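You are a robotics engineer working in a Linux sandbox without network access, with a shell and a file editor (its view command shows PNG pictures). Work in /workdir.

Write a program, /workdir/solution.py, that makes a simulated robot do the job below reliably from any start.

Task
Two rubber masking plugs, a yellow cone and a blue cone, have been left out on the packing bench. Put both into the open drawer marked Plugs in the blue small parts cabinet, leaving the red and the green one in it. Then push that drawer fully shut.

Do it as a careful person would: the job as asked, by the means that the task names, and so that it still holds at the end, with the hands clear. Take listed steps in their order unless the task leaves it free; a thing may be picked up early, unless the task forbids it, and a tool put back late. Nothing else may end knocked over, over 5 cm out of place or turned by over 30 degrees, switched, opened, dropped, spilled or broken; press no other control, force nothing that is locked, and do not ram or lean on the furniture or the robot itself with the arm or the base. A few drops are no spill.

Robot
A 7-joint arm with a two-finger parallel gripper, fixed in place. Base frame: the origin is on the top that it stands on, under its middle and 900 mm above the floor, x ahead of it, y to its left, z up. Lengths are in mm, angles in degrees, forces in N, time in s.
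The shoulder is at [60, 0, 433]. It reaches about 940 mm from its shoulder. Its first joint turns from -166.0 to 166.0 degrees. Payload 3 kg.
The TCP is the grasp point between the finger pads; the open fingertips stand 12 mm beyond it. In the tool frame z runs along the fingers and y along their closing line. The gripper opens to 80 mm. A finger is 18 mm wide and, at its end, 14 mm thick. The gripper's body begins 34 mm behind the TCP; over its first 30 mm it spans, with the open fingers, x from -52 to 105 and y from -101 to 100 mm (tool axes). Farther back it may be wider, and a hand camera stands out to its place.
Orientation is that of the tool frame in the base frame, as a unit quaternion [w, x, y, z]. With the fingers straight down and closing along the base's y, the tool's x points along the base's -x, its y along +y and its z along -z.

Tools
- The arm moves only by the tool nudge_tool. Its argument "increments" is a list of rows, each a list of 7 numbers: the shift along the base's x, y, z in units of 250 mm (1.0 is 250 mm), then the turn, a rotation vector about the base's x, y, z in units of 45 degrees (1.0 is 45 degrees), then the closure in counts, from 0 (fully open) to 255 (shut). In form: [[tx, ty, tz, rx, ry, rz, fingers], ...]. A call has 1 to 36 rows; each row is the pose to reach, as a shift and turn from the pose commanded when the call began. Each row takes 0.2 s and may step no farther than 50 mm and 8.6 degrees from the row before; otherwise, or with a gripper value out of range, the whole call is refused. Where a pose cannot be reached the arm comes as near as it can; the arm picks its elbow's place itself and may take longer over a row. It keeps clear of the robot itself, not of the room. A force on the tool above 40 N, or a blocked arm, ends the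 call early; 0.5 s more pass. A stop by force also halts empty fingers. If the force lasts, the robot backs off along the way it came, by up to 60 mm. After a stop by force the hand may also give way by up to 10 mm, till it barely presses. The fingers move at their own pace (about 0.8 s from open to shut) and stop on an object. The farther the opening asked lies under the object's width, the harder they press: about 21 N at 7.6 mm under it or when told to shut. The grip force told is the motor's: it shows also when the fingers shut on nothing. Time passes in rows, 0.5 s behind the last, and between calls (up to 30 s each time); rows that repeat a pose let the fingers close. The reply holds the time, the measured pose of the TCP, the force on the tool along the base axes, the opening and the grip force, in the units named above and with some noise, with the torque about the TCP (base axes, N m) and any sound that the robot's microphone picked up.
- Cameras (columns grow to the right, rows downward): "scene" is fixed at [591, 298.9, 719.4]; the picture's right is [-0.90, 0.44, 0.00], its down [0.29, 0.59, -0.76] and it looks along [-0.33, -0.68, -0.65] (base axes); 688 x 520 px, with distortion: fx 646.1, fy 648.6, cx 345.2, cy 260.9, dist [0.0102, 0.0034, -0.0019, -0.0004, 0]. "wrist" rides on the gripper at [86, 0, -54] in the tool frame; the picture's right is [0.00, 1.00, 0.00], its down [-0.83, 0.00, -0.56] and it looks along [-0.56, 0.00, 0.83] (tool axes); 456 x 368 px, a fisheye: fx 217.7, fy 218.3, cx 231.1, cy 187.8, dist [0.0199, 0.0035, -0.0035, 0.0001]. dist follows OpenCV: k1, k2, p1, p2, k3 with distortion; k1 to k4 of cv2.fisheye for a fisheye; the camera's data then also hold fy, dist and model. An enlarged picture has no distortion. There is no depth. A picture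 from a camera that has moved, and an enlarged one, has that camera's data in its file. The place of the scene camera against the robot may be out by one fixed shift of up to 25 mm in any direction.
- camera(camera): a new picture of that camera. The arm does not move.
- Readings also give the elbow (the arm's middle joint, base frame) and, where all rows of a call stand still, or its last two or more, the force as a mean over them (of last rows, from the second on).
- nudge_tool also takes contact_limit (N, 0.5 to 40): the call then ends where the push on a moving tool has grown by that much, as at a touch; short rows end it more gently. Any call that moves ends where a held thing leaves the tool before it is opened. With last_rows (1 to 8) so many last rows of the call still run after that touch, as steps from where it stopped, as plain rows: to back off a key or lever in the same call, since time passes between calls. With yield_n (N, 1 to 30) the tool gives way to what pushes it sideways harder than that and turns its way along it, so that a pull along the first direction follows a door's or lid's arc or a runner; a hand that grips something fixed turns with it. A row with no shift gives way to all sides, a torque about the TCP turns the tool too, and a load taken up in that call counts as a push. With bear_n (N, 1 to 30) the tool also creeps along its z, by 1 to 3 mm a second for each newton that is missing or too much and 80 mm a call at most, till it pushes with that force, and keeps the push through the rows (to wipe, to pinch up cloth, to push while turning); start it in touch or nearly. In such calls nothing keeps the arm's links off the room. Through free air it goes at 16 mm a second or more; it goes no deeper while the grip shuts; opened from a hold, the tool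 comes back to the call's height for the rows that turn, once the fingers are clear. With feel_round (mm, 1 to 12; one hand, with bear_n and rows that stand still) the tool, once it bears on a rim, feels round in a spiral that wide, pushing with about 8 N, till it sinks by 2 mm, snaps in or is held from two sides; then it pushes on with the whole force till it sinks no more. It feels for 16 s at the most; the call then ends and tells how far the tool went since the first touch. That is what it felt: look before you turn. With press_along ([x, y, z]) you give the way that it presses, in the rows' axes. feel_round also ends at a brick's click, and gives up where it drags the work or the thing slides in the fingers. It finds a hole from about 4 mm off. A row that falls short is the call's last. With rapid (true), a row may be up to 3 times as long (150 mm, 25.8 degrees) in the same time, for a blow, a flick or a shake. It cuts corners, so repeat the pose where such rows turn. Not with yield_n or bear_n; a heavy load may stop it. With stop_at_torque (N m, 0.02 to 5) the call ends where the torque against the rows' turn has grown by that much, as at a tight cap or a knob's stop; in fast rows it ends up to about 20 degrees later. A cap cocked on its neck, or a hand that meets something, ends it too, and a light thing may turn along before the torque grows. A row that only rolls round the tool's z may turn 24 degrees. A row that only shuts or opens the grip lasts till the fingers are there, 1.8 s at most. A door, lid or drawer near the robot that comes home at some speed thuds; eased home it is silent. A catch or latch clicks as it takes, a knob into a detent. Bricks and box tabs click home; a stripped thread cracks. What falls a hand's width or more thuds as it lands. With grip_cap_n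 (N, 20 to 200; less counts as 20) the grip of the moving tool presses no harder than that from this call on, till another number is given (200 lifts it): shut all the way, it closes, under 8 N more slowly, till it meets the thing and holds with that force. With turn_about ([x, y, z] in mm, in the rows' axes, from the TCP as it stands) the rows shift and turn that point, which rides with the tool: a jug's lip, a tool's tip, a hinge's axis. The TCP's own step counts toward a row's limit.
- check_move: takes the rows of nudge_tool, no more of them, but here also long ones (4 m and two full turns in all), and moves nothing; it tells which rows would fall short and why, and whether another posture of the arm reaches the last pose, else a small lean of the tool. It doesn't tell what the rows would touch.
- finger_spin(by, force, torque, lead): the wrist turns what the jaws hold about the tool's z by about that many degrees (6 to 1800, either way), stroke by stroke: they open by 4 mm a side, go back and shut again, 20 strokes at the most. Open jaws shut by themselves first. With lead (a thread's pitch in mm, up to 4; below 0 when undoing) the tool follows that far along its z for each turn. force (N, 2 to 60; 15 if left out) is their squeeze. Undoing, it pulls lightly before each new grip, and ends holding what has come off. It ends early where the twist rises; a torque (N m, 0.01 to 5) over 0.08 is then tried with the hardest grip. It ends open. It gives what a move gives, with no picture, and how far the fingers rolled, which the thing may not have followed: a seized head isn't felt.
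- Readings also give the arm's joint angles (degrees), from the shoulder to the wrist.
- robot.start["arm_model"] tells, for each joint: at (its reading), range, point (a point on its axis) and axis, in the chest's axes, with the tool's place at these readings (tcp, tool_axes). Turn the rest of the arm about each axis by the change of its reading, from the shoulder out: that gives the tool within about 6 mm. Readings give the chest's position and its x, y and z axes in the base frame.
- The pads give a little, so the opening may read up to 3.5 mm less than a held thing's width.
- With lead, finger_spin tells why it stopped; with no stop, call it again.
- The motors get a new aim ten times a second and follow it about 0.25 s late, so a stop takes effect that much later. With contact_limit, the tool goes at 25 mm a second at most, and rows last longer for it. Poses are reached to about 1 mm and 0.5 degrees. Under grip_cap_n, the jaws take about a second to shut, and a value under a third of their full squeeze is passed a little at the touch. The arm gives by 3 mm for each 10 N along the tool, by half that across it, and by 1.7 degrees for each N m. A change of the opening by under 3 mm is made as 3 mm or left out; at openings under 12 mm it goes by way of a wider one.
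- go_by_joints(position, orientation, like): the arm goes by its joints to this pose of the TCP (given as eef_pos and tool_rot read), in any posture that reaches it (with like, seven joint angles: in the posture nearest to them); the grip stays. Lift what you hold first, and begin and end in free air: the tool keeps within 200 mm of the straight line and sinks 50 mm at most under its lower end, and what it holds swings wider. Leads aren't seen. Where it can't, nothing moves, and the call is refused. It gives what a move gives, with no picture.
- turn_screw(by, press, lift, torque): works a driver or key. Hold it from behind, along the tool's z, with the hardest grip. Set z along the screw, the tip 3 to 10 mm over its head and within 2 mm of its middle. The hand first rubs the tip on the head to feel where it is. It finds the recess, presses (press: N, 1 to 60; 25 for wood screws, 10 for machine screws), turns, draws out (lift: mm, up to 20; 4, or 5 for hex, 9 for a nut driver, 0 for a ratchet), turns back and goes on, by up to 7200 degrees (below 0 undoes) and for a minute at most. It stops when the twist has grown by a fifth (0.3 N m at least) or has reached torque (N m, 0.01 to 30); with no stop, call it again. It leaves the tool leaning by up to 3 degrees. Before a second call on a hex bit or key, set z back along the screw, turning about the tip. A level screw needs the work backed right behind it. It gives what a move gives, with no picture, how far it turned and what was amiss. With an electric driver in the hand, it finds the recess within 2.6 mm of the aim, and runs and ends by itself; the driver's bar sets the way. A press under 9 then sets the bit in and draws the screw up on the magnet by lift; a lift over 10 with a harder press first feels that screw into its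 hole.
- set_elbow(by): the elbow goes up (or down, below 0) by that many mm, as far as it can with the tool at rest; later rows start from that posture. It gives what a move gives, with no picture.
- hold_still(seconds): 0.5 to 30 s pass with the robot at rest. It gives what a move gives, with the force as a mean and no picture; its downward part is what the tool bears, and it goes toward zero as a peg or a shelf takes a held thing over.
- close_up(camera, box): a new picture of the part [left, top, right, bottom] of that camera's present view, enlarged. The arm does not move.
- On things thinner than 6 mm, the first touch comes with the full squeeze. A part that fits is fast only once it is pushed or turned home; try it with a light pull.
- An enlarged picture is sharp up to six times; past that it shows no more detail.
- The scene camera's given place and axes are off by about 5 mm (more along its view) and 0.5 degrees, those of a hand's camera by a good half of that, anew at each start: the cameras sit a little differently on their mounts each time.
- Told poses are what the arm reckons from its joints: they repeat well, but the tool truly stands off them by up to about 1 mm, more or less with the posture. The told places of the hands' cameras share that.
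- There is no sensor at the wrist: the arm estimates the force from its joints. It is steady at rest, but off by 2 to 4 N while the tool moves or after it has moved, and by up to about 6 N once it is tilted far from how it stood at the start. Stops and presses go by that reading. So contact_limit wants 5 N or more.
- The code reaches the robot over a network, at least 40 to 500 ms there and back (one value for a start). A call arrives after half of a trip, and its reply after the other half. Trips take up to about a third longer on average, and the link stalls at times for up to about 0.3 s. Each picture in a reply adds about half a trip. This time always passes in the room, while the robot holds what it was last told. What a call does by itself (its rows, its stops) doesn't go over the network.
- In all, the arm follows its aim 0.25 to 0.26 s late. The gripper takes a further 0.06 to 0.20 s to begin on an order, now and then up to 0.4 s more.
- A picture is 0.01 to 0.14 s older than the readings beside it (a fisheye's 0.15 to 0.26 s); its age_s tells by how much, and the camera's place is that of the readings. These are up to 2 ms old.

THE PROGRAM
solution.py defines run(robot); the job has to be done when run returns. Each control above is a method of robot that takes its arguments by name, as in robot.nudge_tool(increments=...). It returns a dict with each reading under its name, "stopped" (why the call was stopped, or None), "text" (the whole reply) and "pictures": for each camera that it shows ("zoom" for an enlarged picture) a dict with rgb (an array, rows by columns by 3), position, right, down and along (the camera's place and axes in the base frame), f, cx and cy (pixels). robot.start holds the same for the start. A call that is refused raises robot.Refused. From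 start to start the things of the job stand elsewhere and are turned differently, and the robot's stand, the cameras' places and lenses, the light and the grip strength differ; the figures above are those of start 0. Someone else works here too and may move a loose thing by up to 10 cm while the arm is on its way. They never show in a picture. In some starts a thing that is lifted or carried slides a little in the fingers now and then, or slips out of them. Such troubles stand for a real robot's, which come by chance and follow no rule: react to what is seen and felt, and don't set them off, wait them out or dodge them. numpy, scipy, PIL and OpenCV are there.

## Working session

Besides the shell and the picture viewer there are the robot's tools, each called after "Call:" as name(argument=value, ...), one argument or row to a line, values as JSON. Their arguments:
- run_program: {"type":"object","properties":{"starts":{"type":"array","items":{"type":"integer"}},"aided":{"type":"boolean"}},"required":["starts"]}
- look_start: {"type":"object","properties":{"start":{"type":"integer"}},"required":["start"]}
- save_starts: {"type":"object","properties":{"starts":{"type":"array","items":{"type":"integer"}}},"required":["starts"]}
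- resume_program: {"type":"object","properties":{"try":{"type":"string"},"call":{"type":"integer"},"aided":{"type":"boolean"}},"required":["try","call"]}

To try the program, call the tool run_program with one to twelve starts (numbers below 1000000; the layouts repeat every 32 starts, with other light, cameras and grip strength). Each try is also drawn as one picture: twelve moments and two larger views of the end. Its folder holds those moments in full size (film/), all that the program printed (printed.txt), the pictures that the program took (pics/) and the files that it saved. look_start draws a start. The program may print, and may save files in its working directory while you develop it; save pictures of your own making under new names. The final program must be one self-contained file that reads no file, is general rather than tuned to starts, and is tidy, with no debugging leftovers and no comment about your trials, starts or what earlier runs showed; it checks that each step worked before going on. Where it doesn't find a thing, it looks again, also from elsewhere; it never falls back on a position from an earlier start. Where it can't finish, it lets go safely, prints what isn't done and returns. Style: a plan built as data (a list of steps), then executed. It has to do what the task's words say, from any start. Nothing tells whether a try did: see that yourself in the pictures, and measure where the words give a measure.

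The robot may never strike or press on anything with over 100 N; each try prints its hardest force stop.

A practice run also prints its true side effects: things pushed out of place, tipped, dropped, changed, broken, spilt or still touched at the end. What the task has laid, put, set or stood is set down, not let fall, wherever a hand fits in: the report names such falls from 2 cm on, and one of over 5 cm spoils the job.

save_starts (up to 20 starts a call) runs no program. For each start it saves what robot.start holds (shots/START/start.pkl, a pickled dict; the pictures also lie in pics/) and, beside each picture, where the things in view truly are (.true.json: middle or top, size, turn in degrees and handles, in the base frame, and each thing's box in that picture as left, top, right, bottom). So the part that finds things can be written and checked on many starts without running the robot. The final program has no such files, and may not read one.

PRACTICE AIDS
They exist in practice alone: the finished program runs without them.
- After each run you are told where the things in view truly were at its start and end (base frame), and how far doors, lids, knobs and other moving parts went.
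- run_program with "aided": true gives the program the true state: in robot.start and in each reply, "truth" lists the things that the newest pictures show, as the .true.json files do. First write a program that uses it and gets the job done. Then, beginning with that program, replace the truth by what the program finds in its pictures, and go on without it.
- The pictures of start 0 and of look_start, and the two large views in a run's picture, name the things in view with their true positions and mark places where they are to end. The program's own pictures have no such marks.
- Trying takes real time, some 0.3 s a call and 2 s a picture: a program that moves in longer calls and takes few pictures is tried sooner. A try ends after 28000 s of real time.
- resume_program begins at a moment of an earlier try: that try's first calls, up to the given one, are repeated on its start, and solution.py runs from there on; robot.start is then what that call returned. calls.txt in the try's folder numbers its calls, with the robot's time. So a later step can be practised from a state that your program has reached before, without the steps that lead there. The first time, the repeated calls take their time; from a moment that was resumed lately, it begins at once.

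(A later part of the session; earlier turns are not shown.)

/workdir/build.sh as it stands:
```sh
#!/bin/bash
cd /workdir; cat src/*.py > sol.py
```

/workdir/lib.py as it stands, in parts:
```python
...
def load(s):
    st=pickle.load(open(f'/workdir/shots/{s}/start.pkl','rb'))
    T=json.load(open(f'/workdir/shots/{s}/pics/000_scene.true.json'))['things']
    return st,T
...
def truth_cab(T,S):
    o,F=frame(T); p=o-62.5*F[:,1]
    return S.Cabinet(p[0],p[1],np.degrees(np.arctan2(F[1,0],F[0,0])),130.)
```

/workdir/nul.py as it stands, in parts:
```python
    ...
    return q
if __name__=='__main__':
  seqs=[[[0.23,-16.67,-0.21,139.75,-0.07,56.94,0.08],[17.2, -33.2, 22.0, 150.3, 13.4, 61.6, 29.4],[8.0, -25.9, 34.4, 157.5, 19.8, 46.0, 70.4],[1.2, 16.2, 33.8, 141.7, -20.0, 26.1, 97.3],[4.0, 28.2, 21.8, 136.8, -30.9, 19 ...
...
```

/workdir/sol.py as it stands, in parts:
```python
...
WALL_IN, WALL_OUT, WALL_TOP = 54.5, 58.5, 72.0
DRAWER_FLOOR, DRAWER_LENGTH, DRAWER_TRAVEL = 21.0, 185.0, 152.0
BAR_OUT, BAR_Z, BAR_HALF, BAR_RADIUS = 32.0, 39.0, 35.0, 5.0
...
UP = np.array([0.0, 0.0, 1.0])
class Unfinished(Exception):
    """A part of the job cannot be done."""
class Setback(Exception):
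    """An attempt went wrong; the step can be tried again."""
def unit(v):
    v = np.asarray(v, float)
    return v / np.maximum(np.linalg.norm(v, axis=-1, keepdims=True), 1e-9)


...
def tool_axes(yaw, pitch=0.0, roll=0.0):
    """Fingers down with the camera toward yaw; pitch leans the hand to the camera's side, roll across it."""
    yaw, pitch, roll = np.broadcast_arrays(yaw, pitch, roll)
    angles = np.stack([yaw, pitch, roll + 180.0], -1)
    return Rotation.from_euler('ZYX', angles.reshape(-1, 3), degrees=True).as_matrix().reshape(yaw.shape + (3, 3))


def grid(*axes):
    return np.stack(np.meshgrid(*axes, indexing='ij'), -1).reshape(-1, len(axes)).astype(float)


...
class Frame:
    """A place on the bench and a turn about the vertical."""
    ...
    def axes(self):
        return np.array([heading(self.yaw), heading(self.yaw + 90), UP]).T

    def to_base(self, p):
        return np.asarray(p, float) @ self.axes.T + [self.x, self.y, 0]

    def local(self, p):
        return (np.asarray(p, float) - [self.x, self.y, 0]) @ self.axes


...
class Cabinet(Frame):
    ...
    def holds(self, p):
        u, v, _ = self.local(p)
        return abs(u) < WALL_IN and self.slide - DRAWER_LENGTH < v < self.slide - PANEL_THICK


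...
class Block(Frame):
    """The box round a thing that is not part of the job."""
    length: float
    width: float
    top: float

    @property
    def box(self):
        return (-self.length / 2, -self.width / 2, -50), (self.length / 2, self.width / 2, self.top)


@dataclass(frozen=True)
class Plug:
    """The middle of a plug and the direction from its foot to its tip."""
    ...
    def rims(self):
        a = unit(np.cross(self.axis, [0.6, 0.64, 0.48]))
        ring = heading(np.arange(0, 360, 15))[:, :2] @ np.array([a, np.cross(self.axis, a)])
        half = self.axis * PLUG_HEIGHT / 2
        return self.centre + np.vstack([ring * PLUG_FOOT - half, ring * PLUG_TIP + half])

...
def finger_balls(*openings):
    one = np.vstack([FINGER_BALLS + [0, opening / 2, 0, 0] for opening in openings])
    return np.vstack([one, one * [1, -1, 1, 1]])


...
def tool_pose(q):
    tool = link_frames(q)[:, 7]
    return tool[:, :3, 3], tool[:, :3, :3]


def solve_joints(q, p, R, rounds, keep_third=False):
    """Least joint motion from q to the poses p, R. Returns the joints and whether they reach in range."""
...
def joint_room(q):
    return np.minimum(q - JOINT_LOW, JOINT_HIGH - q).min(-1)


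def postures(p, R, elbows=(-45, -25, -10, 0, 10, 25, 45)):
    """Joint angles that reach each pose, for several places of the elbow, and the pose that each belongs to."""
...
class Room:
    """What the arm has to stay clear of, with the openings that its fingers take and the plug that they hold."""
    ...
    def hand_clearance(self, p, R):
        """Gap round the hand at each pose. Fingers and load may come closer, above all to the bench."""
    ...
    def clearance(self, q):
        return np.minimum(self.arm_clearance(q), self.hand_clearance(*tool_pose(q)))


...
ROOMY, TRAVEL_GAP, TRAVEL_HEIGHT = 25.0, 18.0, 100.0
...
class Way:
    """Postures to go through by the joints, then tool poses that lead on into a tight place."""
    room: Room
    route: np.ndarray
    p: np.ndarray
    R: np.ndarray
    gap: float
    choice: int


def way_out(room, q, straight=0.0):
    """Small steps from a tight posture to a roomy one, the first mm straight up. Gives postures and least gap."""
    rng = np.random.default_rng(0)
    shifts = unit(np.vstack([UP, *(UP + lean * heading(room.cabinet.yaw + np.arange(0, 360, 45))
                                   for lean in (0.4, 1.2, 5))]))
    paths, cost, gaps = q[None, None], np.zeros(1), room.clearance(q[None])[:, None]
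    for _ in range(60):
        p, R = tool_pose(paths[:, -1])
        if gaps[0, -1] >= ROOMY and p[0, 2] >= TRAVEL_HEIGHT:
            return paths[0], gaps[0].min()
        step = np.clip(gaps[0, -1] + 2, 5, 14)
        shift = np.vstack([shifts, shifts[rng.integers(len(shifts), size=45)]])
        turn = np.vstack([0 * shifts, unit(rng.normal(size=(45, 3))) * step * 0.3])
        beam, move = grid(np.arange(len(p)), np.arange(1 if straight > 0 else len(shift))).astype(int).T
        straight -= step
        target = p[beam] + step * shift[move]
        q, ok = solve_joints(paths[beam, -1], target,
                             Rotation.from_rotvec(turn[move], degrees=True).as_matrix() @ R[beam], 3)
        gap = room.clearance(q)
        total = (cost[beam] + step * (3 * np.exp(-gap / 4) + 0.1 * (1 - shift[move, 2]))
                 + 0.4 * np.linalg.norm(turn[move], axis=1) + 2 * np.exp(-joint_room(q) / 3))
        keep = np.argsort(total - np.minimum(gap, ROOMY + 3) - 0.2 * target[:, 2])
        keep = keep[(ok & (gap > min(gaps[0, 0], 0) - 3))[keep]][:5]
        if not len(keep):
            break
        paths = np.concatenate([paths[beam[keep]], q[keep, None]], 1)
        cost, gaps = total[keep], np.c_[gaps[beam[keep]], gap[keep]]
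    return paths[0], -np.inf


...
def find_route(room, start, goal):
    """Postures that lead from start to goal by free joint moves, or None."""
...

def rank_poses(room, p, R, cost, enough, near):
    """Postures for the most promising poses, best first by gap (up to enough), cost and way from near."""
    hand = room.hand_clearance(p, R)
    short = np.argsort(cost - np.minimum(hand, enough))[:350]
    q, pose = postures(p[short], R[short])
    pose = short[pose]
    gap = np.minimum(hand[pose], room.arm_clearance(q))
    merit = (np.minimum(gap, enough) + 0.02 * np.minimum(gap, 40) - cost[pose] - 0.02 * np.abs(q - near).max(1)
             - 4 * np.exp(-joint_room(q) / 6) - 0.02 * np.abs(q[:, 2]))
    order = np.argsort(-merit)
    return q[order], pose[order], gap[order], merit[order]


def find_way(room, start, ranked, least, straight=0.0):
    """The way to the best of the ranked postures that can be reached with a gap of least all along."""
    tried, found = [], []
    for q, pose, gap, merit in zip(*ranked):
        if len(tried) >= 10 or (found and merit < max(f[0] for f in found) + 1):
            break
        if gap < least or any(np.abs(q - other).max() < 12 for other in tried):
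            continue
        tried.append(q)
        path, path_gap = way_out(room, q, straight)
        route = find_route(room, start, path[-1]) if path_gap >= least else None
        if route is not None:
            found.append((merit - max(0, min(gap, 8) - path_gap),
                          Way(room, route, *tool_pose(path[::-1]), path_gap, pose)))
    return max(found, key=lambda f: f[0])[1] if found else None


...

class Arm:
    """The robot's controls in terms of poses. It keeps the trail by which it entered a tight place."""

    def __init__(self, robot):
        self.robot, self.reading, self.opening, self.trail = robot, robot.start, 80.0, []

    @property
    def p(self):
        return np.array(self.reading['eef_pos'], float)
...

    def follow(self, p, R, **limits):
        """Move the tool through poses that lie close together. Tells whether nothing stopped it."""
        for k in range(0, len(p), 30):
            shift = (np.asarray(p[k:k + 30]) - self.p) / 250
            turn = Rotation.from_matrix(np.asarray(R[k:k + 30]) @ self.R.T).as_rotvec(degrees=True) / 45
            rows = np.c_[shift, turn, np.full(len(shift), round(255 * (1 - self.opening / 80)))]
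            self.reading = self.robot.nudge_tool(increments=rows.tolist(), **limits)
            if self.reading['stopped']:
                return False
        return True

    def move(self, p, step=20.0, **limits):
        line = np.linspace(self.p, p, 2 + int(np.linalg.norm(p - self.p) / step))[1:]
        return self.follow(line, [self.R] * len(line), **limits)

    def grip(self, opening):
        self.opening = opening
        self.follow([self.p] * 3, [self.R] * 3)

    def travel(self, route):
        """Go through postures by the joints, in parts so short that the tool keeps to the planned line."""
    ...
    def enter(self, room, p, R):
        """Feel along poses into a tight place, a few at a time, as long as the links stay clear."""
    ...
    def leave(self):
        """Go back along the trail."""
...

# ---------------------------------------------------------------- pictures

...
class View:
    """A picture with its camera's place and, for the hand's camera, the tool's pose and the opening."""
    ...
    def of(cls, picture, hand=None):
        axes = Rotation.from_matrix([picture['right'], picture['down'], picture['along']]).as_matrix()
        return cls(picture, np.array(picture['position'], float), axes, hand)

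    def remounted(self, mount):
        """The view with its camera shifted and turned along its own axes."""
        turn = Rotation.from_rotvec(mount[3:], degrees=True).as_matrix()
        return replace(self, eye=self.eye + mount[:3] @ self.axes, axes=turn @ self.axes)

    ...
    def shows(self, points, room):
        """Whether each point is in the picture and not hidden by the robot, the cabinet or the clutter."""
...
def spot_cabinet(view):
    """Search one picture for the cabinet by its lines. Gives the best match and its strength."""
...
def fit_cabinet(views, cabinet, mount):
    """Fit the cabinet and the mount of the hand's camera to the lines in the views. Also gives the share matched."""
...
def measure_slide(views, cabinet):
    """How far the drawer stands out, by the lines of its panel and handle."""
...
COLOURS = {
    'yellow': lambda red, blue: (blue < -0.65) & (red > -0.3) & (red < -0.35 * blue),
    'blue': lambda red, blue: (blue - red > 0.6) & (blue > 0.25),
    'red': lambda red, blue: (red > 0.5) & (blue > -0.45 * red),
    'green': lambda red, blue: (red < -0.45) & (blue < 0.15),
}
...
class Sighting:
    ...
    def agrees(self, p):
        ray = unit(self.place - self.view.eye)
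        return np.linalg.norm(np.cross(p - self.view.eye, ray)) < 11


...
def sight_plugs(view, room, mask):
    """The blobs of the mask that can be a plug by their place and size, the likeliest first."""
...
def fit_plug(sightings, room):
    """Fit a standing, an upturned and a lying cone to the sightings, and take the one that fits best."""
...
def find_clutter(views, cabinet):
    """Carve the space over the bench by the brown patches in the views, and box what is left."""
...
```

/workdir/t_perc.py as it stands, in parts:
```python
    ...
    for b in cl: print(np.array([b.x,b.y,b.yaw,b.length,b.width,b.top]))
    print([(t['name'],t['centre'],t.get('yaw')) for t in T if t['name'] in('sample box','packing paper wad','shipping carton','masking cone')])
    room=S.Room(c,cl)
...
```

View /workdir/v/a.png

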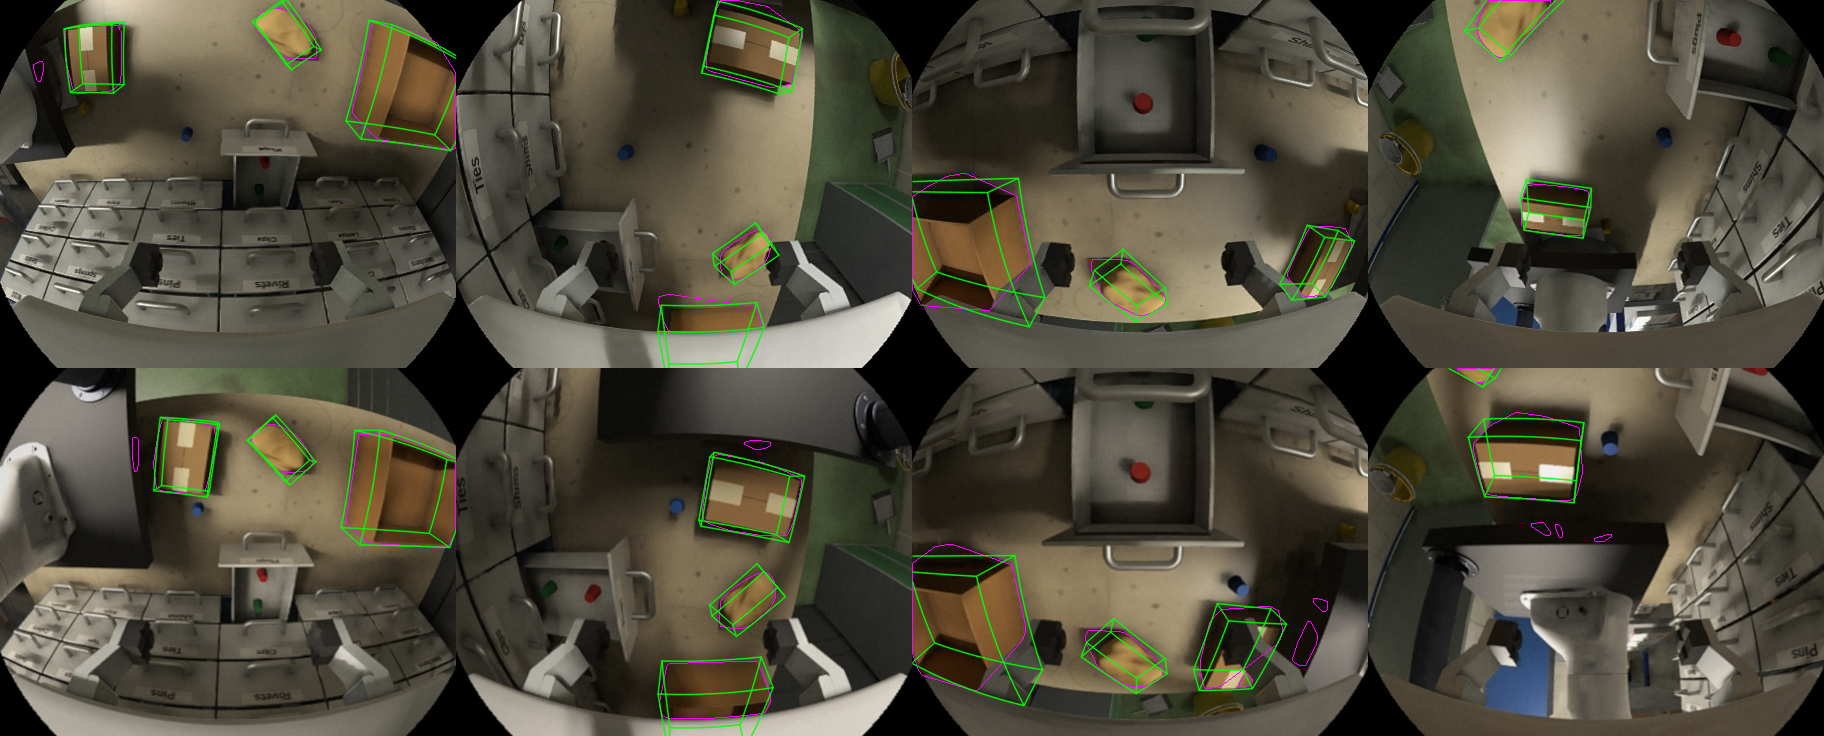

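```bash
cd /workdir && cat > src/80_moves.py <<'E'


# ---------------------------------------------------------------- choosing grasps, places and pushes

SQUARE = 18.0       # A plug taken with no more pitch than this can go straight into the drawer.
NARROW, WIDE, HELD = 38.0, 80.0, 19.0
TIGHTEST = -2.0


def grasp_poses(plug, x):
    """Poses and costs for rows of yaw, pitch, roll and the shifts back, along the pads and along the closing line."""
    yaw, pitch, roll, back, along, aside = x.T
    R = tool_axes(yaw, pitch, roll)
    p = (plug.centre + 4 * UP - R[..., 2] * (4 + back[:, None]) + R[..., 0] * along[:, None]
         + unit(R[..., 1] * [1, 1, 0]) * aside[:, None])
    cost = np.abs(x[:, 1:]) @ [0.05, 0.15, 0.35, 0.6, 0.1] + 3 * (np.abs(pitch) > SQUARE)
    return p, R, cost + plug.lying * 14 * np.abs(R[..., 1] @ plug.axis)


def rank_grasps(room, plug, opening, near):
    """Search the grasps of a plug: the plain ones first, then, where those are tight, all that can hold it."""
    rng = np.random.default_rng(0)
    room = replace(room, openings=tuple(np.arange(opening, HELD, -14)) + (HELD,))
    bound = np.array([720, 70, 25, 5, 4, max(0, opening / 2 - 16) * (opening > NARROW)])
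    x = grid(np.arange(0, 360, 7.5) + room.cabinet.yaw % 7.5, np.arange(-60, 46, 15), [0], [0], [0], [0])
    for spread in (1, 0.8, 0.6, 0.4, 0.3, 0):
        q, pose, gap, merit = ranked = rank_poses(room, *grasp_poses(plug, x), 13, near)
        if not spread or (len(gap) and gap[0] >= 11):
            return ranked[:3] + (merit - 2.5 * (opening > NARROW),)
        best = x[pose[np.sort(np.unique(pose, return_index=True)[1])[:25]]]
        fresh = rng.uniform(-bound, bound, (5000 if spread == 1 else 1000, 6))
        varied = best.repeat(30, 0) + rng.normal(size=(30 * len(best), 6)) * spread * [7, 6, 5, 2, 1.5, 6]
        x = np.clip(np.vstack([best, varied, fresh]), -bound, bound)


def plan_grasp(room, plug, start):
    """The best way to a grasp. With wide jaws the hand may stand off to a side, and one finger draws the plug in."""
    ways = []
    for opening in (NARROW, WIDE):
        ranked = rank_grasps(room, plug, opening, start)
        way = find_way(replace(room, plugs=room.plugs + (plug,), openings=(opening,)), start, ranked, TIGHTEST)
        if way:
            ways.append(way)
            if way.gap >= 7:
                break
    return max(ways, key=lambda way: way.merit, default=None)


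def held_plug(plug, p, R):
    """The plug in the tool frame, once the jaws have centred it."""
    axis = plug.axis @ R
    return Plug((plug.centre - p) @ R * [1, 0, 1], unit(axis * [1, abs(axis[1]) > 0.8, 1]))


def resting_height(load, R):
    """How far the TCP is over the floor when the load rests on it."""
    return -(load.rims() @ R[..., 2, :].T).min(0)


def plan_stowing(room, start, avoid):
    """The way to a place in the drawer. Only the strip behind the panel leaves room for the hand."""
    cabinet, R = room.cabinet, tool_axes(room.cabinet.yaw + 90)
    z = max(DRAWER_FLOOR + resting_height(room.load, R), 40.5)
    reach = WALL_IN - 26.5 - room.openings[0] / 2
    spots = grid(np.linspace(-reach, reach, 13), np.arange(92, cabinet.slide - 26), [z])
    p = cabinet.to_base(spots)
    own = np.vstack([finger_balls(*room.openings), room.load.balls()])
    other = np.vstack([plug.balls() for plug in room.plugs] + [(0, 0, 1e4, 0)])
    apart = np.linalg.norm((p[:, None] + own[:, :3] @ R.T)[:, :, None] - other[:, :3], axis=-1)
    apart = (apart - own[:, 3:] - other[:, 3]).min((1, 2))
    cost = -np.minimum(apart, 7) - 0.15 * np.abs(spots[:, 0]) + 0.15 * np.abs(spots[:, 1] - 98)
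    for place in avoid:
        cost += 10 * (np.linalg.norm((p - place)[:, :2], axis=1) < 6)
    bare = replace(room, plugs=())
    if not len(p):
        return None
    ranked = rank_poses(bare, p[[cost.argmin()]], R[None], np.zeros(1), 15, start, hand=False)
    return find_way(bare, start, ranked, TIGHTEST, straight=80)


def plan_relay(room, open_slide, start, pitch):
    """The way to set the load down where it can be taken again with the fingers straight down."""
    cabinet = replace(room.cabinet, slide=open_slide)
    u, v, yaw = grid(np.arange(-280, 120, 20), np.arange(150, 310, 20), np.arange(0, 360, 45)).T
    places = cabinet.to_base(np.c_[u, v, 0 * u + 21])
    far = 0.02 * np.linalg.norm(places - tool_pose(start)[0], axis=1) + 0.02 * np.abs(v - 200)
    pose = rank_poses(replace(room, cabinet=cabinet, load=None, openings=(NARROW,)), places,
                      tool_axes(cabinet.yaw + yaw), far, 18, start)[1]
    spots = pose // 8
    spots = spots[np.sort(np.unique(spots, return_index=True)[1])[:14]] * 8
    rank, yaw = grid(np.arange(len(spots)), np.arange(0, 360, 15)).T
    R = tool_axes(cabinet.yaw + yaw, pitch)
    p = places[spots[rank.astype(int)]] * [1, 1, 0] - R @ room.load.centre * [1, 1, 0]
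    p[:, 2] = resting_height(room.load, R)
    return find_way(room, start, rank_poses(room, p, R, 0.2 * rank, 13, start), TIGHTEST, straight=15)


def plan_slide(room, start, target):
    """The way to the handle's bar, to push or draw it with shut fingers; and the TCP's v at the end of that."""
    cabinet = room.cabinet
    way = np.sign(target - cabinet.slide)
    steep = grid([-12, 0, 12], [90, 270], [-25, -15, 0, 15, 25])
    flat = grid([-12, 0, 12], np.arange(225, 316, 15), [-52, -57, -62, -68])
    u, yaw, pitch = (steep if way > 0 else np.vstack([steep, flat])).T
    R = tool_axes(cabinet.yaw + yaw, pitch)
    z = BAR_Z + np.where(pitch < -40, 17 * np.cos(np.radians(pitch)), 3)
    balls = finger_balls(0)
    tips = balls[:, :3] @ R.transpose(0, 2, 1) @ cabinet.axes
    chord = (balls[:, 3] + BAR_RADIUS) ** 2 - (tips[..., 2] + z[:, None] - BAR_Z) ** 2
    v = BAR_OUT - way * np.where(chord > 0, way * tips[..., 1] + np.sqrt(np.abs(chord)), 0).max(1)
    q, pose = postures(cabinet.to_base(np.c_[u, v + target, z]), R)
    gap = np.full(len(q), np.inf)
    for slide in np.linspace(target, cabinet.slide - way * (3 if way > 0 else 8), 10):
        q, ok = solve_joints(q, cabinet.to_base(np.c_[u, v + slide, z])[pose], R[pose], 4)
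        moved = replace(room, cabinet=replace(cabinet, slide=np.clip(slide, *sorted([target, cabinet.slide]))),
                        handle=False)
        gap = np.minimum(gap, np.where(ok, np.minimum(moved.clearance(q), 2 * joint_room(q)), -99))
    merit = (np.minimum(gap, 13) - 0.04 * np.abs((yaw[pose] + 90) % 180 - 180 + 90 * 0 + 0) * 0
             - 0.05 * np.abs(yaw[pose] % 180 - 90) - 0.1 * np.abs(u[pose]) - 0.02 * np.abs(q - start).max(1))
    order = np.argsort(-merit)
    found = find_way(room, start, (q[order], pose[order], gap[order], merit[order]), 0)
    return found, (v[found.choice] + target if found else None)
E
python - <<'E'
s=open('/workdir/src/80_moves.py').read()
s=s.replace("""(np.minimum(gap, 13) - 0.04 * np.abs((yaw[pose] + 90) % 180 - 180 + 90 * 0 + 0) * 0
             - 0.05 * np.abs(yaw[pose] % 180 - 90) - 0.1 * np.abs(u[pose]) - 0.02 * np.abs(q - start).max(1))""","""(np.minimum(gap, 13) - 0.05 * np.abs(yaw[pose] % 180 - 90) - 0.1 * np.abs(u[pose])
             - 0.02 * np.abs(q - start).max(1))""")
open('/workdir/src/80_moves.py','w').write(s)
s=open('/workdir/src/30_plan.py').read()
s=s.replace("    gap: float\n    choice: int","    gap: float\n    merit: float\n    choice: int")
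s=s.replace('''def rank_poses(room, p, R, cost, enough, near):
    """Postures for the most promising poses, best first by gap (up to enough), cost and way from near."""
    hand = room.hand_clearance(p, R)''','''def rank_poses(room, p, R, cost, enough, near, hand=True):
    """Postures for the most promising poses, best first by gap (up to enough), cost and way from near."""
    hand = room.hand_clearance(p, R) if hand else np.full(len(p), enough)''')
a=s.index("def find_way")
s=s[:a]+'''def find_way(room, start, ranked, least, straight=0.0):
    """The way to the best of the ranked postures that can be reached with a gap of least all along, or None."""
    tried, best = [], None
    for q, pose, gap, merit in zip(*ranked):
        if len(tried) >= 10 or (best and merit < best.merit + 1):
            break
        if gap < least or any(np.abs(q - other).max() < 12 for other in tried):
            continue
        tried.append(q)
        path, gaps = way_out(room, q, straight)
        merit -= max(0, min(gap, gaps[0], 8) - gaps.min())
        route = find_route(room, start, path[-1]) if gaps.min() >= least else None
        if route is not None and not (best and best.merit > merit):
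            best = Way(room, route, *tool_pose(path[::-1]), min(gap, gaps.min()), merit, pose)
    return best
'''
s=s.replace("return paths[0], gaps[0].min()","return paths[0], gaps[0]").replace("return paths[0], -np.inf","return paths[0], np.r_[gaps[0], -np.inf]").replace("Gives postures and least gap.","Gives postures and their gaps.")
open('/workdir/src/30_plan.py','w').write(s)
E
./build.sh; cat > t_all.py <<'E'
from lib import *
import sol as S,time,sys
from dataclasses import replace
np.set_printoptions(precision=0)
def world(s,grow=0):
    cab=truth_cab(load(s)[1],S);T=[]
    for k in (s,s+32):
        T+=load(k)[1]+json.load(open(f'shots/{k}/pics/000_wrist.true.json'))['things']
    cl=[S.Block(*cab.to_base([22,306,0])[:2],cab.yaw+45,95,60,45),S.Block(*cab.to_base([297,263,0])[:2],cab.yaw,240,180,100)]
    b=[t for t in T if t['name']=='sample box']
    if b: cl.append(S.Block(*b[0]['centre'][:2],b[0]['yaw'],77+grow,112+grow,45))
    pl=[S.Plug(np.array(t['centre']),S.UP) for t in load(s)[1] if t['name']=='masking cone' and t['centre'][2]<20]
    return cab,tuple(cl),pl
def desc(w,cab):
    if w is None: return 'NONE'
    R=w.R[-1];e=Rot.from_matrix(cab.axes.T@R@np.diag([1,-1,-1])).as_euler('ZYX',degrees=True)
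    return f'gap {w.gap:.1f} m {w.merit:.0f} {cab.local(w.p[-1])} ypr {e} o {w.room.openings[0]:.0f} n {len(w.route)}/{len(w.p)}'
if __name__=='__main__':
  for s in map(int,sys.argv[1:]):
    cab,cl,pl=world(s)
    red=S.Plug(cab.to_base([3,69.5,34]),S.UP)
    q=S.postures(cab.to_base([[-90,210,230]]),S.tool_axes([cab.yaw+180.]),(0,))[0][0]
    inside=[red]
    for k in (1,0):
        t0=time.time()
        room=S.Room(cab,cl,tuple(inside+pl[:k]))
        w=S.plan_grasp(room,pl[k],q);print(s,'yb'[k],desc(w,cab),'%.0fs'%(time.time()-t0),end=' ')
        if not w: print();continue
        load_=S.held_plug(pl[k],w.p[-1],w.R[-1]);q=w.route[-1];pitch=np.degrees(np.arcsin(-w.R[-1][2,0]))
        room=replace(room,load=load_,openings=(23.,))
        if abs(pitch)>S.SQUARE:
            w=S.plan_relay(room,130,q,pitch);print('\n    relay',desc(w,cab),end=' ')
            if not w: print();continue
            q=w.route[-1];room=replace(room,load=S.Plug(np.array([0,0,8.]),-S.UP))
        w=S.plan_stowing(room,q,[]);print('| stow',f'{w.gap:.1f} {cab.local(w.p[-1])} {len(w.route)}/{len(w.p)}' if w else None,'%.0fs'%(time.time()-t0))
        if w: inside.append(S.Plug(w.p[-1]*[1,1,0]+34*S.UP,S.UP));q=w.route[-1]
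    t0=time.time()
    w,v=S.plan_slide(S.Room(cab,cl,(),(0.,)),q,0);print('    shut',desc(w,cab),v and round(v),'%.0fs'%(time.time()-t0))
E
python t_all.py 0 1 5 12 15 25
```

```text
0 b gap 12.2 m 11 [-148.  120.   21.] ypr [127.  -0.   0.] o 38 n 1/7 0s | stow 4.0 [-16.  98.  42.] 2/12 1s
0 y gap 11.0 m 6 [-351.  199.   20.] ypr [180. -45.   0.] o 38 n 1/8 0s 
    relay gap 15.2 m 13 [-197.  211.   20.] ypr [-165.  -45.   -0.] o 23 n 1/7 | stow 4.0 [17. 98. 42.] 1/12 1s
    shut gap 6.5 m 9 [ -0. 186.  49.] ypr [-60. -52.   0.] o 0 n 1/6 48 0s
1 b gap 11.6 m 10 [-157.  108.   21.] ypr [-142.  -15.    0.] o 38 n 1/8 0s | stow 4.5 [-17.  98.  44.] 2/12 1s
1 y gap 12.2 m 9 [-279.  103.   21.] ypr [75.  0. -0.] o 38 n 2/7 1s | stow 4.0 [16. 98. 42.] 2/12 1s
    shut gap 6.5 m 8 [ 12. 186.  49.] ypr [-120.  -52.    0.] o 0 n 1/6 48 0s
5 b gap 12.2 m 12 [-47. 239.  21.] ypr [68.  0.  0.] o 38 n 1/7 0s | stow 4.0 [-17.  98.  42.] 1/12 0s
5 y gap 12.2 m 11 [-185.  151.   21.] ypr [112.   0.   0.] o 38 n 1/7 0s | stow 4.0 [16. 98. 42.] 2/12 1s
    shut gap 6.5 m 9 [ -0. 186.  49.] ypr [-60. -52.   0.] o 0 n 1/6 48 0s
12 b gap 11.8 m 8 [-119.  133.   22.] ypr [132.   5.  -2.] o 38 n 1/7 1s | stow 4.5 [-16.  98.  44.] 2/12 1s
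12 y gap 12.2 m 11 [-178.  132.   21.] ypr [112.   0.   0.] o 38 n 2/7 1s | stow 4.0 [16. 98. 42.] 2/12 1s
    shut gap 6.5 m 10 [ -0. 186.  49.] ypr [-60. -52.   0.] o 0 n 1/6 48 0sTraceback (most recent call last):
  File "/workdir/t_all.py", line 22, in <module>
    q=S.postures(cab.to_base([[-90,210,230]]),S.tool_axes([cab.yaw+180.]),(0,))[0][0]
      ~~~~~~~~~~~~~~~~~~~~~~~~~~~~~~~~~~~~~~~~~~~~~~~~~~~~~~~~~~~~~~~~~~~~~~~~~~~~^^^
IndexError: index 0 is out of bounds for axis 0 with size 0
```

```bash
cd /workdir && sed -i 's/\[\[-90,210,230\]\]/[[0,210,230]]/' t_all.py && cat > src/90_job.py <<'E'


# ---------------------------------------------------------------- the job

# Places to look from: u, v and z of the TCP, the camera's side as a turn from u, and the pitch.
OVERVIEW, FRONT, INSIDE = (-50, 250, 410, 90, 5), (-20, 200, 190, 90, 0), (0, 160, 170, 270, -19)
SURVEY = [FRONT, (-130, 210, 230, 180, 0), INSIDE, (-90, 210, 230, 0, 10)]
SEARCH = [(-150, 150, 140, 0, 15), (-200, 230, 330, 90, -10), (-130, 260, 150, 45, 15), (-220, 170, 300, 270, -20),
          (90, 220, 230, 135, 0), (60, 240, 240, 20, 0)]
LOOSE, KEPT = ('blue', 'yellow'), ('red', 'green')
OPEN, EASED = 130.0, 66.0
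PUSH, ATTEMPTS = 30.0, 14


class Job:
    """The steps of the job, and what has been seen so far."""

    def __init__(self, robot):
        self.robot, self.arm = robot, Arm(robot)
        self.cabinet, self.mount, self.clutter = None, np.zeros(6), ()
        self.plugs, self.sightings = {}, {}

    def room(self, without=None, **changes):
        plugs = tuple(plug for colour, plug in self.plugs.items() if colour != without)
        return replace(Room(self.cabinet, self.clutter, plugs), **changes)

    def stowed(self, colour):
        return colour in self.plugs and self.cabinet.holds(self.plugs[colour].centre)

    # Looking

    def snapshot(self):
        picture = self.robot.camera(camera='wrist')['pictures']['wrist']
        return View.of(picture, (self.arm.p, self.arm.R, self.arm.width))

    def go_to(self, station, room):
        """Take the hand to a place to look from, or as near to it as there is room."""
        change = grid([0, -50, 50, 120], [0, 40, 80], [0, 50, 100], [0, -20, 20, -40, 40], [0, -15, 15])
        x, cabinet = change + station, room.cabinet
        ranked = rank_poses(room, cabinet.to_base(x[:, :3]), tool_axes(cabinet.yaw + x[:, 3], x[:, 4]),
                            np.abs(change) @ [0.05, 0.05, 0.05, 0.15, 0.1], 35, self.arm.q)
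        way = find_way(room, self.arm.q, ranked, ROOMY)
        if not way:
            raise Setback('there is no way to a place to look from')
        self.arm.travel(way.route)

    def view_from(self, station):
        self.go_to(station, self.room())
        self.arm.grip(WIDE)
        return self.snapshot()

    def notice(self, view):
        """Bring the places of the plugs up to date with a new view."""
        view, room = view.remounted(self.mount), self.room()
        tints = view.tints(room)
        for colour, test in COLOURS.items():
            seen, known = sight_plugs(view, room, test(*tints)), self.plugs.get(colour)
            same = [s for s in seen if known and s.agrees(known.centre)]
            if known and not same and not view.shows(known.rims(), room).all():
                continue
            if not seen:
                self.forget(colour)
                continue
            newest = (same or seen)[0]
            earlier = self.sightings.get(colour, []) if same else []
            self.sightings[colour] = [newest] + earlier[:3]
            self.plugs[colour] = fit_plug(self.sightings[colour], room)

    def forget(self, colour):
        self.plugs.pop(colour, None)
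        self.sightings.pop(colour, None)

    def survey(self, views=()):
        """Look from all sides: fit the cabinet, box the clutter and find the plugs anew."""
        views = [*views, *map(self.view_from, SURVEY)]
        cabinet, mount, share = fit_cabinet(views, self.cabinet, self.mount)
        if share < 0.35:
            raise Setback('the cabinet does not match the pictures')
        true = [view.remounted(mount) for view in views]
        slide = measure_slide(true, cabinet)
        if abs(slide - cabinet.slide) > 3:
            cabinet, mount, _ = fit_cabinet(views, replace(cabinet, slide=slide), mount)
        self.cabinet, self.mount, self.clutter = cabinet, mount, find_clutter(true, cabinet)
        self.plugs, self.sightings = {}, {}
        for view in views:
            self.notice(view)

    def search(self, colour):
        if colour not in self.plugs:
            self.survey()
        for station in SEARCH:
            if colour not in self.plugs:
                self.notice(self.view_from(station))
        if colour not in self.plugs:
            raise Unfinished(f'the {colour} plug is nowhere to be seen')
        return self.plugs[colour]

    def confirm(self, colour, plug):
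        """Look once more, and make sure that the plug and the things round it are where the plan has them."""
        view = self.snapshot()
        self.notice(view)
        now = self.plugs.get(colour)
        if not now or np.linalg.norm((now.centre - plug.centre)[:2]) > 3 or (now.lying and abs(now.axis @ plug.axis) < 0.9):
            raise Setback(f'the {colour} plug is not where it was')

    # Handling

    def approach(self, way, opening):
        self.arm.travel(way.route)
        self.arm.grip(opening)

    def pick(self, colour, way):
        """Take the plug by the planned way and lift it. Gives the plug as it sits in the hand."""
        arm, plug = self.arm, self.plugs[colour]
        self.approach(way, way.room.openings[0])
        self.confirm(colour, plug)
        near = max(1, int((np.linalg.norm(way.p - way.p[-1], axis=1) > 38).sum()))
        free = arm.enter(way.room, way.p[:near], way.R[:near])
        self.confirm(colour, plug)
        if not (free and arm.enter(way.room, way.p[near:], way.R[near:])) and np.linalg.norm(arm.p - way.p[-1]) > 4:
            raise Setback(f'the hand met something on its way to the {colour} plug')
        load = held_plug(self.plugs[colour], arm.p, arm.R)
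        self.sightings.pop(colour, None)
        arm.close()
        arm.leave()
        self.forget(colour)
        self.check_hold(colour)
        return load

    def check_hold(self, colour):
        if not self.arm.holding:
            raise Setback(f'the {colour} plug is not between the fingers')

    def set_down(self, colour, way, slack):
        """Lower the plug by the planned way and let go, if it stops within slack of the end. Tells whether it did."""
        arm = self.arm
        arm.travel(way.route)
        self.check_hold(colour)
        arm.enter(way.room, way.p, way.R)
        self.check_hold(colour)
        down = np.linalg.norm(arm.p - way.p[-1]) < slack
        if down:
            load = way.room.load
            self.plugs[colour] = Plug(way.p[-1] + way.R[-1] @ load.centre, way.R[-1] @ load.axis)
            arm.grip(arm.width + 6)
        arm.leave()
        return down

    def put_down(self, colour, load, pitch):
        """Set the held plug in the drawer if grasp and drawer allow it, else on a free part of the bench."""
        tried = []
        for slack in (4, 10, 17):
            room = self.room(load=load, openings=(self.arm.width + 6,))
            direct = abs(pitch) <= SQUARE and self.cabinet.slide > OPEN - 4
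            way = plan_stowing(room, self.arm.q, tried) if direct else plan_relay(room, OPEN, self.arm.q, pitch)
            if way and self.set_down(colour, way, slack):
                return direct
            tried += [way.p[-1]] if way else []
        raise Setback(f'the {colour} plug could not be set down')

    def slide_drawer(self, target):
        """Push or draw the drawer by its handle, then look how far it stands out."""
        arm, cabinet = self.arm, self.cabinet
        way, end = plan_slide(self.room(openings=(0.0,)), arm.q, target)
        if not way:
            raise Setback("there is no way to the drawer's handle")
        self.approach(way, 0.0)
        if not arm.enter(way.room, way.p, way.R) and np.linalg.norm(arm.p - way.p[-1]) > 6:
            raise Setback("the hand met something on its way to the drawer's handle")
        out = cabinet.axes[:, 1]
        goal = end + (-7 if target == 0 else np.sign(target - cabinet.slide))
        first = arm.p
        arm.move(first + out * (goal - cabinet.local(first)[1]), step=5, contact_limit=PUSH)
        moved = cabinet.local(arm.p)[1] - end + target - cabinet.slide
        self.shift_drawer(np.clip(cabinet.slide + moved, 0, DRAWER_TRAVEL))
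        if abs(arm.R[2, 2]) > 0.8:
            arm.move(arm.p - out * np.sign(moved) * 4)
            arm.trail = [(p + out * (cabinet.local(arm.p)[1] - cabinet.local(first)[1]), R) for p, R in arm.trail]
        else:
            arm.move(first)
        arm.leave()
        view = self.view_from(FRONT).remounted(self.mount)
        self.shift_drawer(measure_slide([view], self.cabinet))

    def shift_drawer(self, slide):
        """Note that the drawer, with all that lies in it, now stands out by slide."""
        shift = self.cabinet.axes[:, 1] * (slide - self.cabinet.slide)
        for colour in filter(self.stowed, list(self.plugs)):
            self.plugs[colour] = replace(self.plugs[colour], centre=self.plugs[colour].centre + shift)
            self.sightings.pop(colour, None)
        self.cabinet = replace(self.cabinet, slide=slide)

    def let_go(self):
        """Get the hand empty and out of any tight place; a held plug is first lowered to the bench."""
        arm = self.arm
        arm.leave()
        if arm.holding:
            way = plan_relay(self.room(load=Plug(np.array([0, 0, 8.0]), -UP), openings=(NARROW,)), OPEN, arm.q, 0)
            if way:
                arm.travel(way.route)
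                arm.enter(way.room, way.p, way.R)
            arm.grip(NARROW)
            arm.leave()

    # The steps

    def find_cabinet(self):
        arm = self.arm
        arm.move(np.r_[arm.p[:2], 480], step=40)
        guess, _ = spot_cabinet(View.of(self.robot.camera(camera='scene')['pictures']['scene']))
        for swing in (0, 40, -40, 80, -80):
            turned = Frame(0, 0, swing).to_base([guess.x, guess.y, 0])
            self.go_to(OVERVIEW, Room(Cabinet(*turned[:2], guess.yaw + swing, guess.slide)))
            view = self.snapshot()
            self.cabinet, strength = spot_cabinet(view)
            if strength > 95:
                return self.survey([view])
        raise Setback('the cabinet with its open drawer is not in view')

    def stow(self, colour):
        """Fetch the plug and put it down, till a look shows it in the drawer."""
        plug = self.search(colour)
        if self.stowed(colour):
            return True
        room = self.room(colour)
        way = plan_grasp(replace(room, cabinet=replace(self.cabinet, slide=OPEN)), plug, self.arm.q)
        slide = OPEN
        if not way or way.gap < 4:
            eased = plan_grasp(replace(room, cabinet=replace(self.cabinet, slide=EASED)), plug, self.arm.q)
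            if eased and (not way or eased.gap > way.gap + 4):
                way, slide = eased, EASED
        if not way:
            raise Setback(f'the hand has no room to take the {colour} plug')
        if abs(slide - self.cabinet.slide) > 4:
            self.slide_drawer(slide)
            return False
        load = self.pick(colour, way)
        if self.put_down(colour, load, np.degrees(np.arcsin(-way.R[-1, 2, 0]))):
            self.forget(colour)
            self.notice(self.view_from(INSIDE))
        return False

    def shut(self):
        self.slide_drawer(0)
        return self.cabinet.slide < 2.5


PLAN = [
    ('find the cabinet and the plugs', Job.find_cabinet, ()),
    ('put the blue plug into the drawer', Job.stow, ('blue',)),
    ('put the yellow plug into the drawer', Job.stow, ('yellow',)),
    ('push the drawer shut', Job.shut, ()),
]


def carry_out(job, step, args):
    """Repeat a step till it reports that its aim is reached."""
    trouble = 'it did not get there'
    for _ in range(ATTEMPTS):
        try:
            if step(job, *args) is not False:
                return
        except Setback as setback:
            trouble = setback
            print(f'  setback: {setback}')
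            job.let_go()
    raise Unfinished(trouble)


def run(robot):
    job = Job(robot)
    for done, (name, step, args) in enumerate(PLAN):
        try:
            carry_out(job, step, args)
            print(f'done: {name}')
        except Unfinished as reason:
            print(f"not done ({reason}): {'; '.join(name for name, _, _ in PLAN[done:])}")
            job.let_go()
            return
E
python - <<'E'
s=open('/workdir/src/40_robot.py').read()
s=s.replace('''    def grip(self, opening):
        self.opening = opening
        self.follow([self.p] * 3, [self.R] * 3)
''','''    def grip(self, *openings):
        """Take the jaws through these openings, with the arm at rest."""
        if openings != (self.opening,):
            self.opening = openings[-1]
            rows = [[0, 0, 0, 0, 0, 0, counts(opening)] for opening in openings + openings[-1:] * 2]
            self.reading = self.robot.nudge_tool(increments=rows)

    def close(self):
        """Shut the jaws gently, so that a finger slides the plug to the middle rather than tipping it."""
        self.grip(*np.arange(self.opening - 4, 18, -4), 0.0)
''')
s=s.replace("np.full(len(shift), round(255 * (1 - self.opening / 80)))","np.full(len(shift), counts(self.opening))")
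s=s.replace('''class Arm:''','''def counts(opening):
    return int(round(255 * (1 - opening / 80)))


class Arm:''')
s=s.replace('''    def follow(''','''    @property
    def holding(self):
        return self.opening == 0 and 9 < self.width < 32

    def follow(''')
open('/workdir/src/40_robot.py','w').write(s)
s=open('/workdir/src/90_job.py').read()
s=s.replace("return self.cabinet.slide < 2.5","return bool(self.cabinet.slide < 2.5)")
open('/workdir/src/90_job.py','w').write(s)
E
cat > dev/trace.py <<'E'


import pickle as _pk, time as _time, traceback as _tb
np.set_printoptions(precision=1,suppress=True,linewidth=200)
_LOG=open('log.txt','w');_SHOTS=[];_J=[]
def _log(*a): print(*a,file=_LOG,flush=True)
def _desc(w):
    if not w: return 'NONE'
    cab=w.room.cabinet;e=Rotation.from_matrix(cab.axes.T@w.R[-1]@np.diag([1,-1,-1])).as_euler('ZYX',degrees=True)
    return f'gap {w.gap:.1f} m {w.merit:.0f} {cab.local(w.p[-1])} ypr {e.round()} o {w.room.openings[0]:.0f} n {len(w.route)}/{len(w.p)} q {w.route[-1].round()}'
def _wrap(name):
    f=globals()[name]
    def g(*a,**k):
        t=_time.time();r=f(*a,**k);_log(name,_desc(r[0] if isinstance(r,tuple) else r),'%.0fs'%(_time.time()-t));return r
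    globals()[name]=g
for _n in ('plan_grasp','plan_stowing','plan_relay','plan_slide'): _wrap(_n)
def _wrap2(name,fmt):
    f=globals()[name]
    def g(*a,**k):
        r=f(*a,**k);_log(name,fmt(r));return r
    globals()[name]=g
_wrap2('spot_cabinet',lambda r:(np.array([r[0].x,r[0].y,r[0].yaw,r[0].slide]),round(r[1])))
_wrap2('fit_cabinet',lambda r:(np.array([r[0].x,r[0].y,r[0].yaw,r[0].slide]),r[1],round(r[2],2)))
_wrap2('measure_slide',lambda r:r)
_wrap2('find_clutter',lambda r:[np.array([b.x,b.y,b.yaw,b.length,b.width,b.top]).round().astype(int).tolist() for b in r])
_snap,_notice,_init,_run=Job.snapshot,Job.notice,Job.__init__,run
def _s(self):
    v=_snap(self);_SHOTS.append(dict(pic=v.picture,hand=v.hand,t=self.arm.reading['t']));return v
def _n2(self,view):
    _notice(self,view)
    _log('  see',' '.join(f'{c[0]}{self.cabinet.local(p.centre)}{"" if p.axis[2]>.7 else p.axis}x{len(self.sightings.get(c,[]))}' for c,p in self.plugs.items()))
def _i(self,robot): _init(self,robot);_J.append(self)
Job.snapshot,Job.notice,Job.__init__=_s,_n2,_i
class _Spy:
    def __init__(s,r): s.r=r;s.start=r.start;s.Refused=r.Refused;s.n=0
    def __getattr__(s,n):
        f=getattr(s.r,n)
        def g(**k):
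            s.n+=1
            try: r=f(**k)
            except s.r.Refused as e: _log(s.n,n,'REFUSED',e);raise
            if 'eef_pos' in r:
                j=_J[0];p=np.array(r['eef_pos']);p=j.cabinet.local(p) if j.cabinet else p
                snd=r['text'][r['text'].lower().find('sound'):][:60] if 'sound' in r['text'].lower() else ''
                if n=='nudge_tool' or r['stopped']: _log(f' {s.n}',n[:5],p,'w',r['grip_width'],'F',r['force'],np.round(r['joint angles']).astype(int),(r['stopped'] or '')[:90],snd)
            return r
        return g
_print=print
def print(*a,**k):
    _print(*a,**k)
    if 'file' not in k: _log(*a)
def run(robot):
    t=_time.time()
    try: _run(_Spy(robot))
    finally:
        j=_J[0];_pk.dump(dict(shots=_SHOTS,cab=j.cabinet and (j.cabinet.x,j.cabinet.y,j.cabinet.yaw),mount=j.mount),open('shots.pkl','wb'));_log('real %.0fs'%(_time.time()-t))
E
cat > build.sh <<'E'
#!/bin/bash
cd /workdir; cat src/*.py > sol.py
[ "$1" = dev ] && cat sol.py dev/trace.py > solution.py
[ "$1" = final ] && cp sol.py solution.py
true
E
./build.sh dev; python -c "import sol"; (python t_all.py $(seq 0 15) > v/o1.txt 2>&1 &) ; python t_all.py $(seq 16 31) > v/o2.txt 2>&1; sleep 20; cat v/o1.txt v/o2.txt | grep -E 'NONE|None|gap (-|[0-7]\.)|Error' | grep -v 'shut gap 6'
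```

```text
3 y NONE 5s 
6 y gap 6.1 m -4 [-381.  132.   20.] ypr [179. -50.  14.] o 38 n 2/12 6s 
19 y gap -1.4 m -12 [-268.  210.   21.] ypr [156. -49. -14.] o 38 n 2/13 6s 
    relay NONE 
27 y gap 0.7 m -9 [-312.   90.   19.] ypr [-168.  -58.    4.] o 38 n 2/17 7s 
    relay gap 1.3 m 1 [-118.  213.   19.] ypr [-120.  -58.    0.] o 23 n 1/8 | stow 4.0 [16. 98. 42.] 1/12 7s
29 b gap 1.5 m -2 [-54. 141.  20.] ypr [-90. -16.  -2.] o 38 n 1/12 5s | stow 4.5 [-16.  98.  44.] 2/12 5s
31 b gap 4.9 m 0 [-94. 112.  23.] ypr [ 13. -14.  -1.] o 38 n 2/10 6s | stow 4.5 [-17.  98.  46.] 2/11 6s
```

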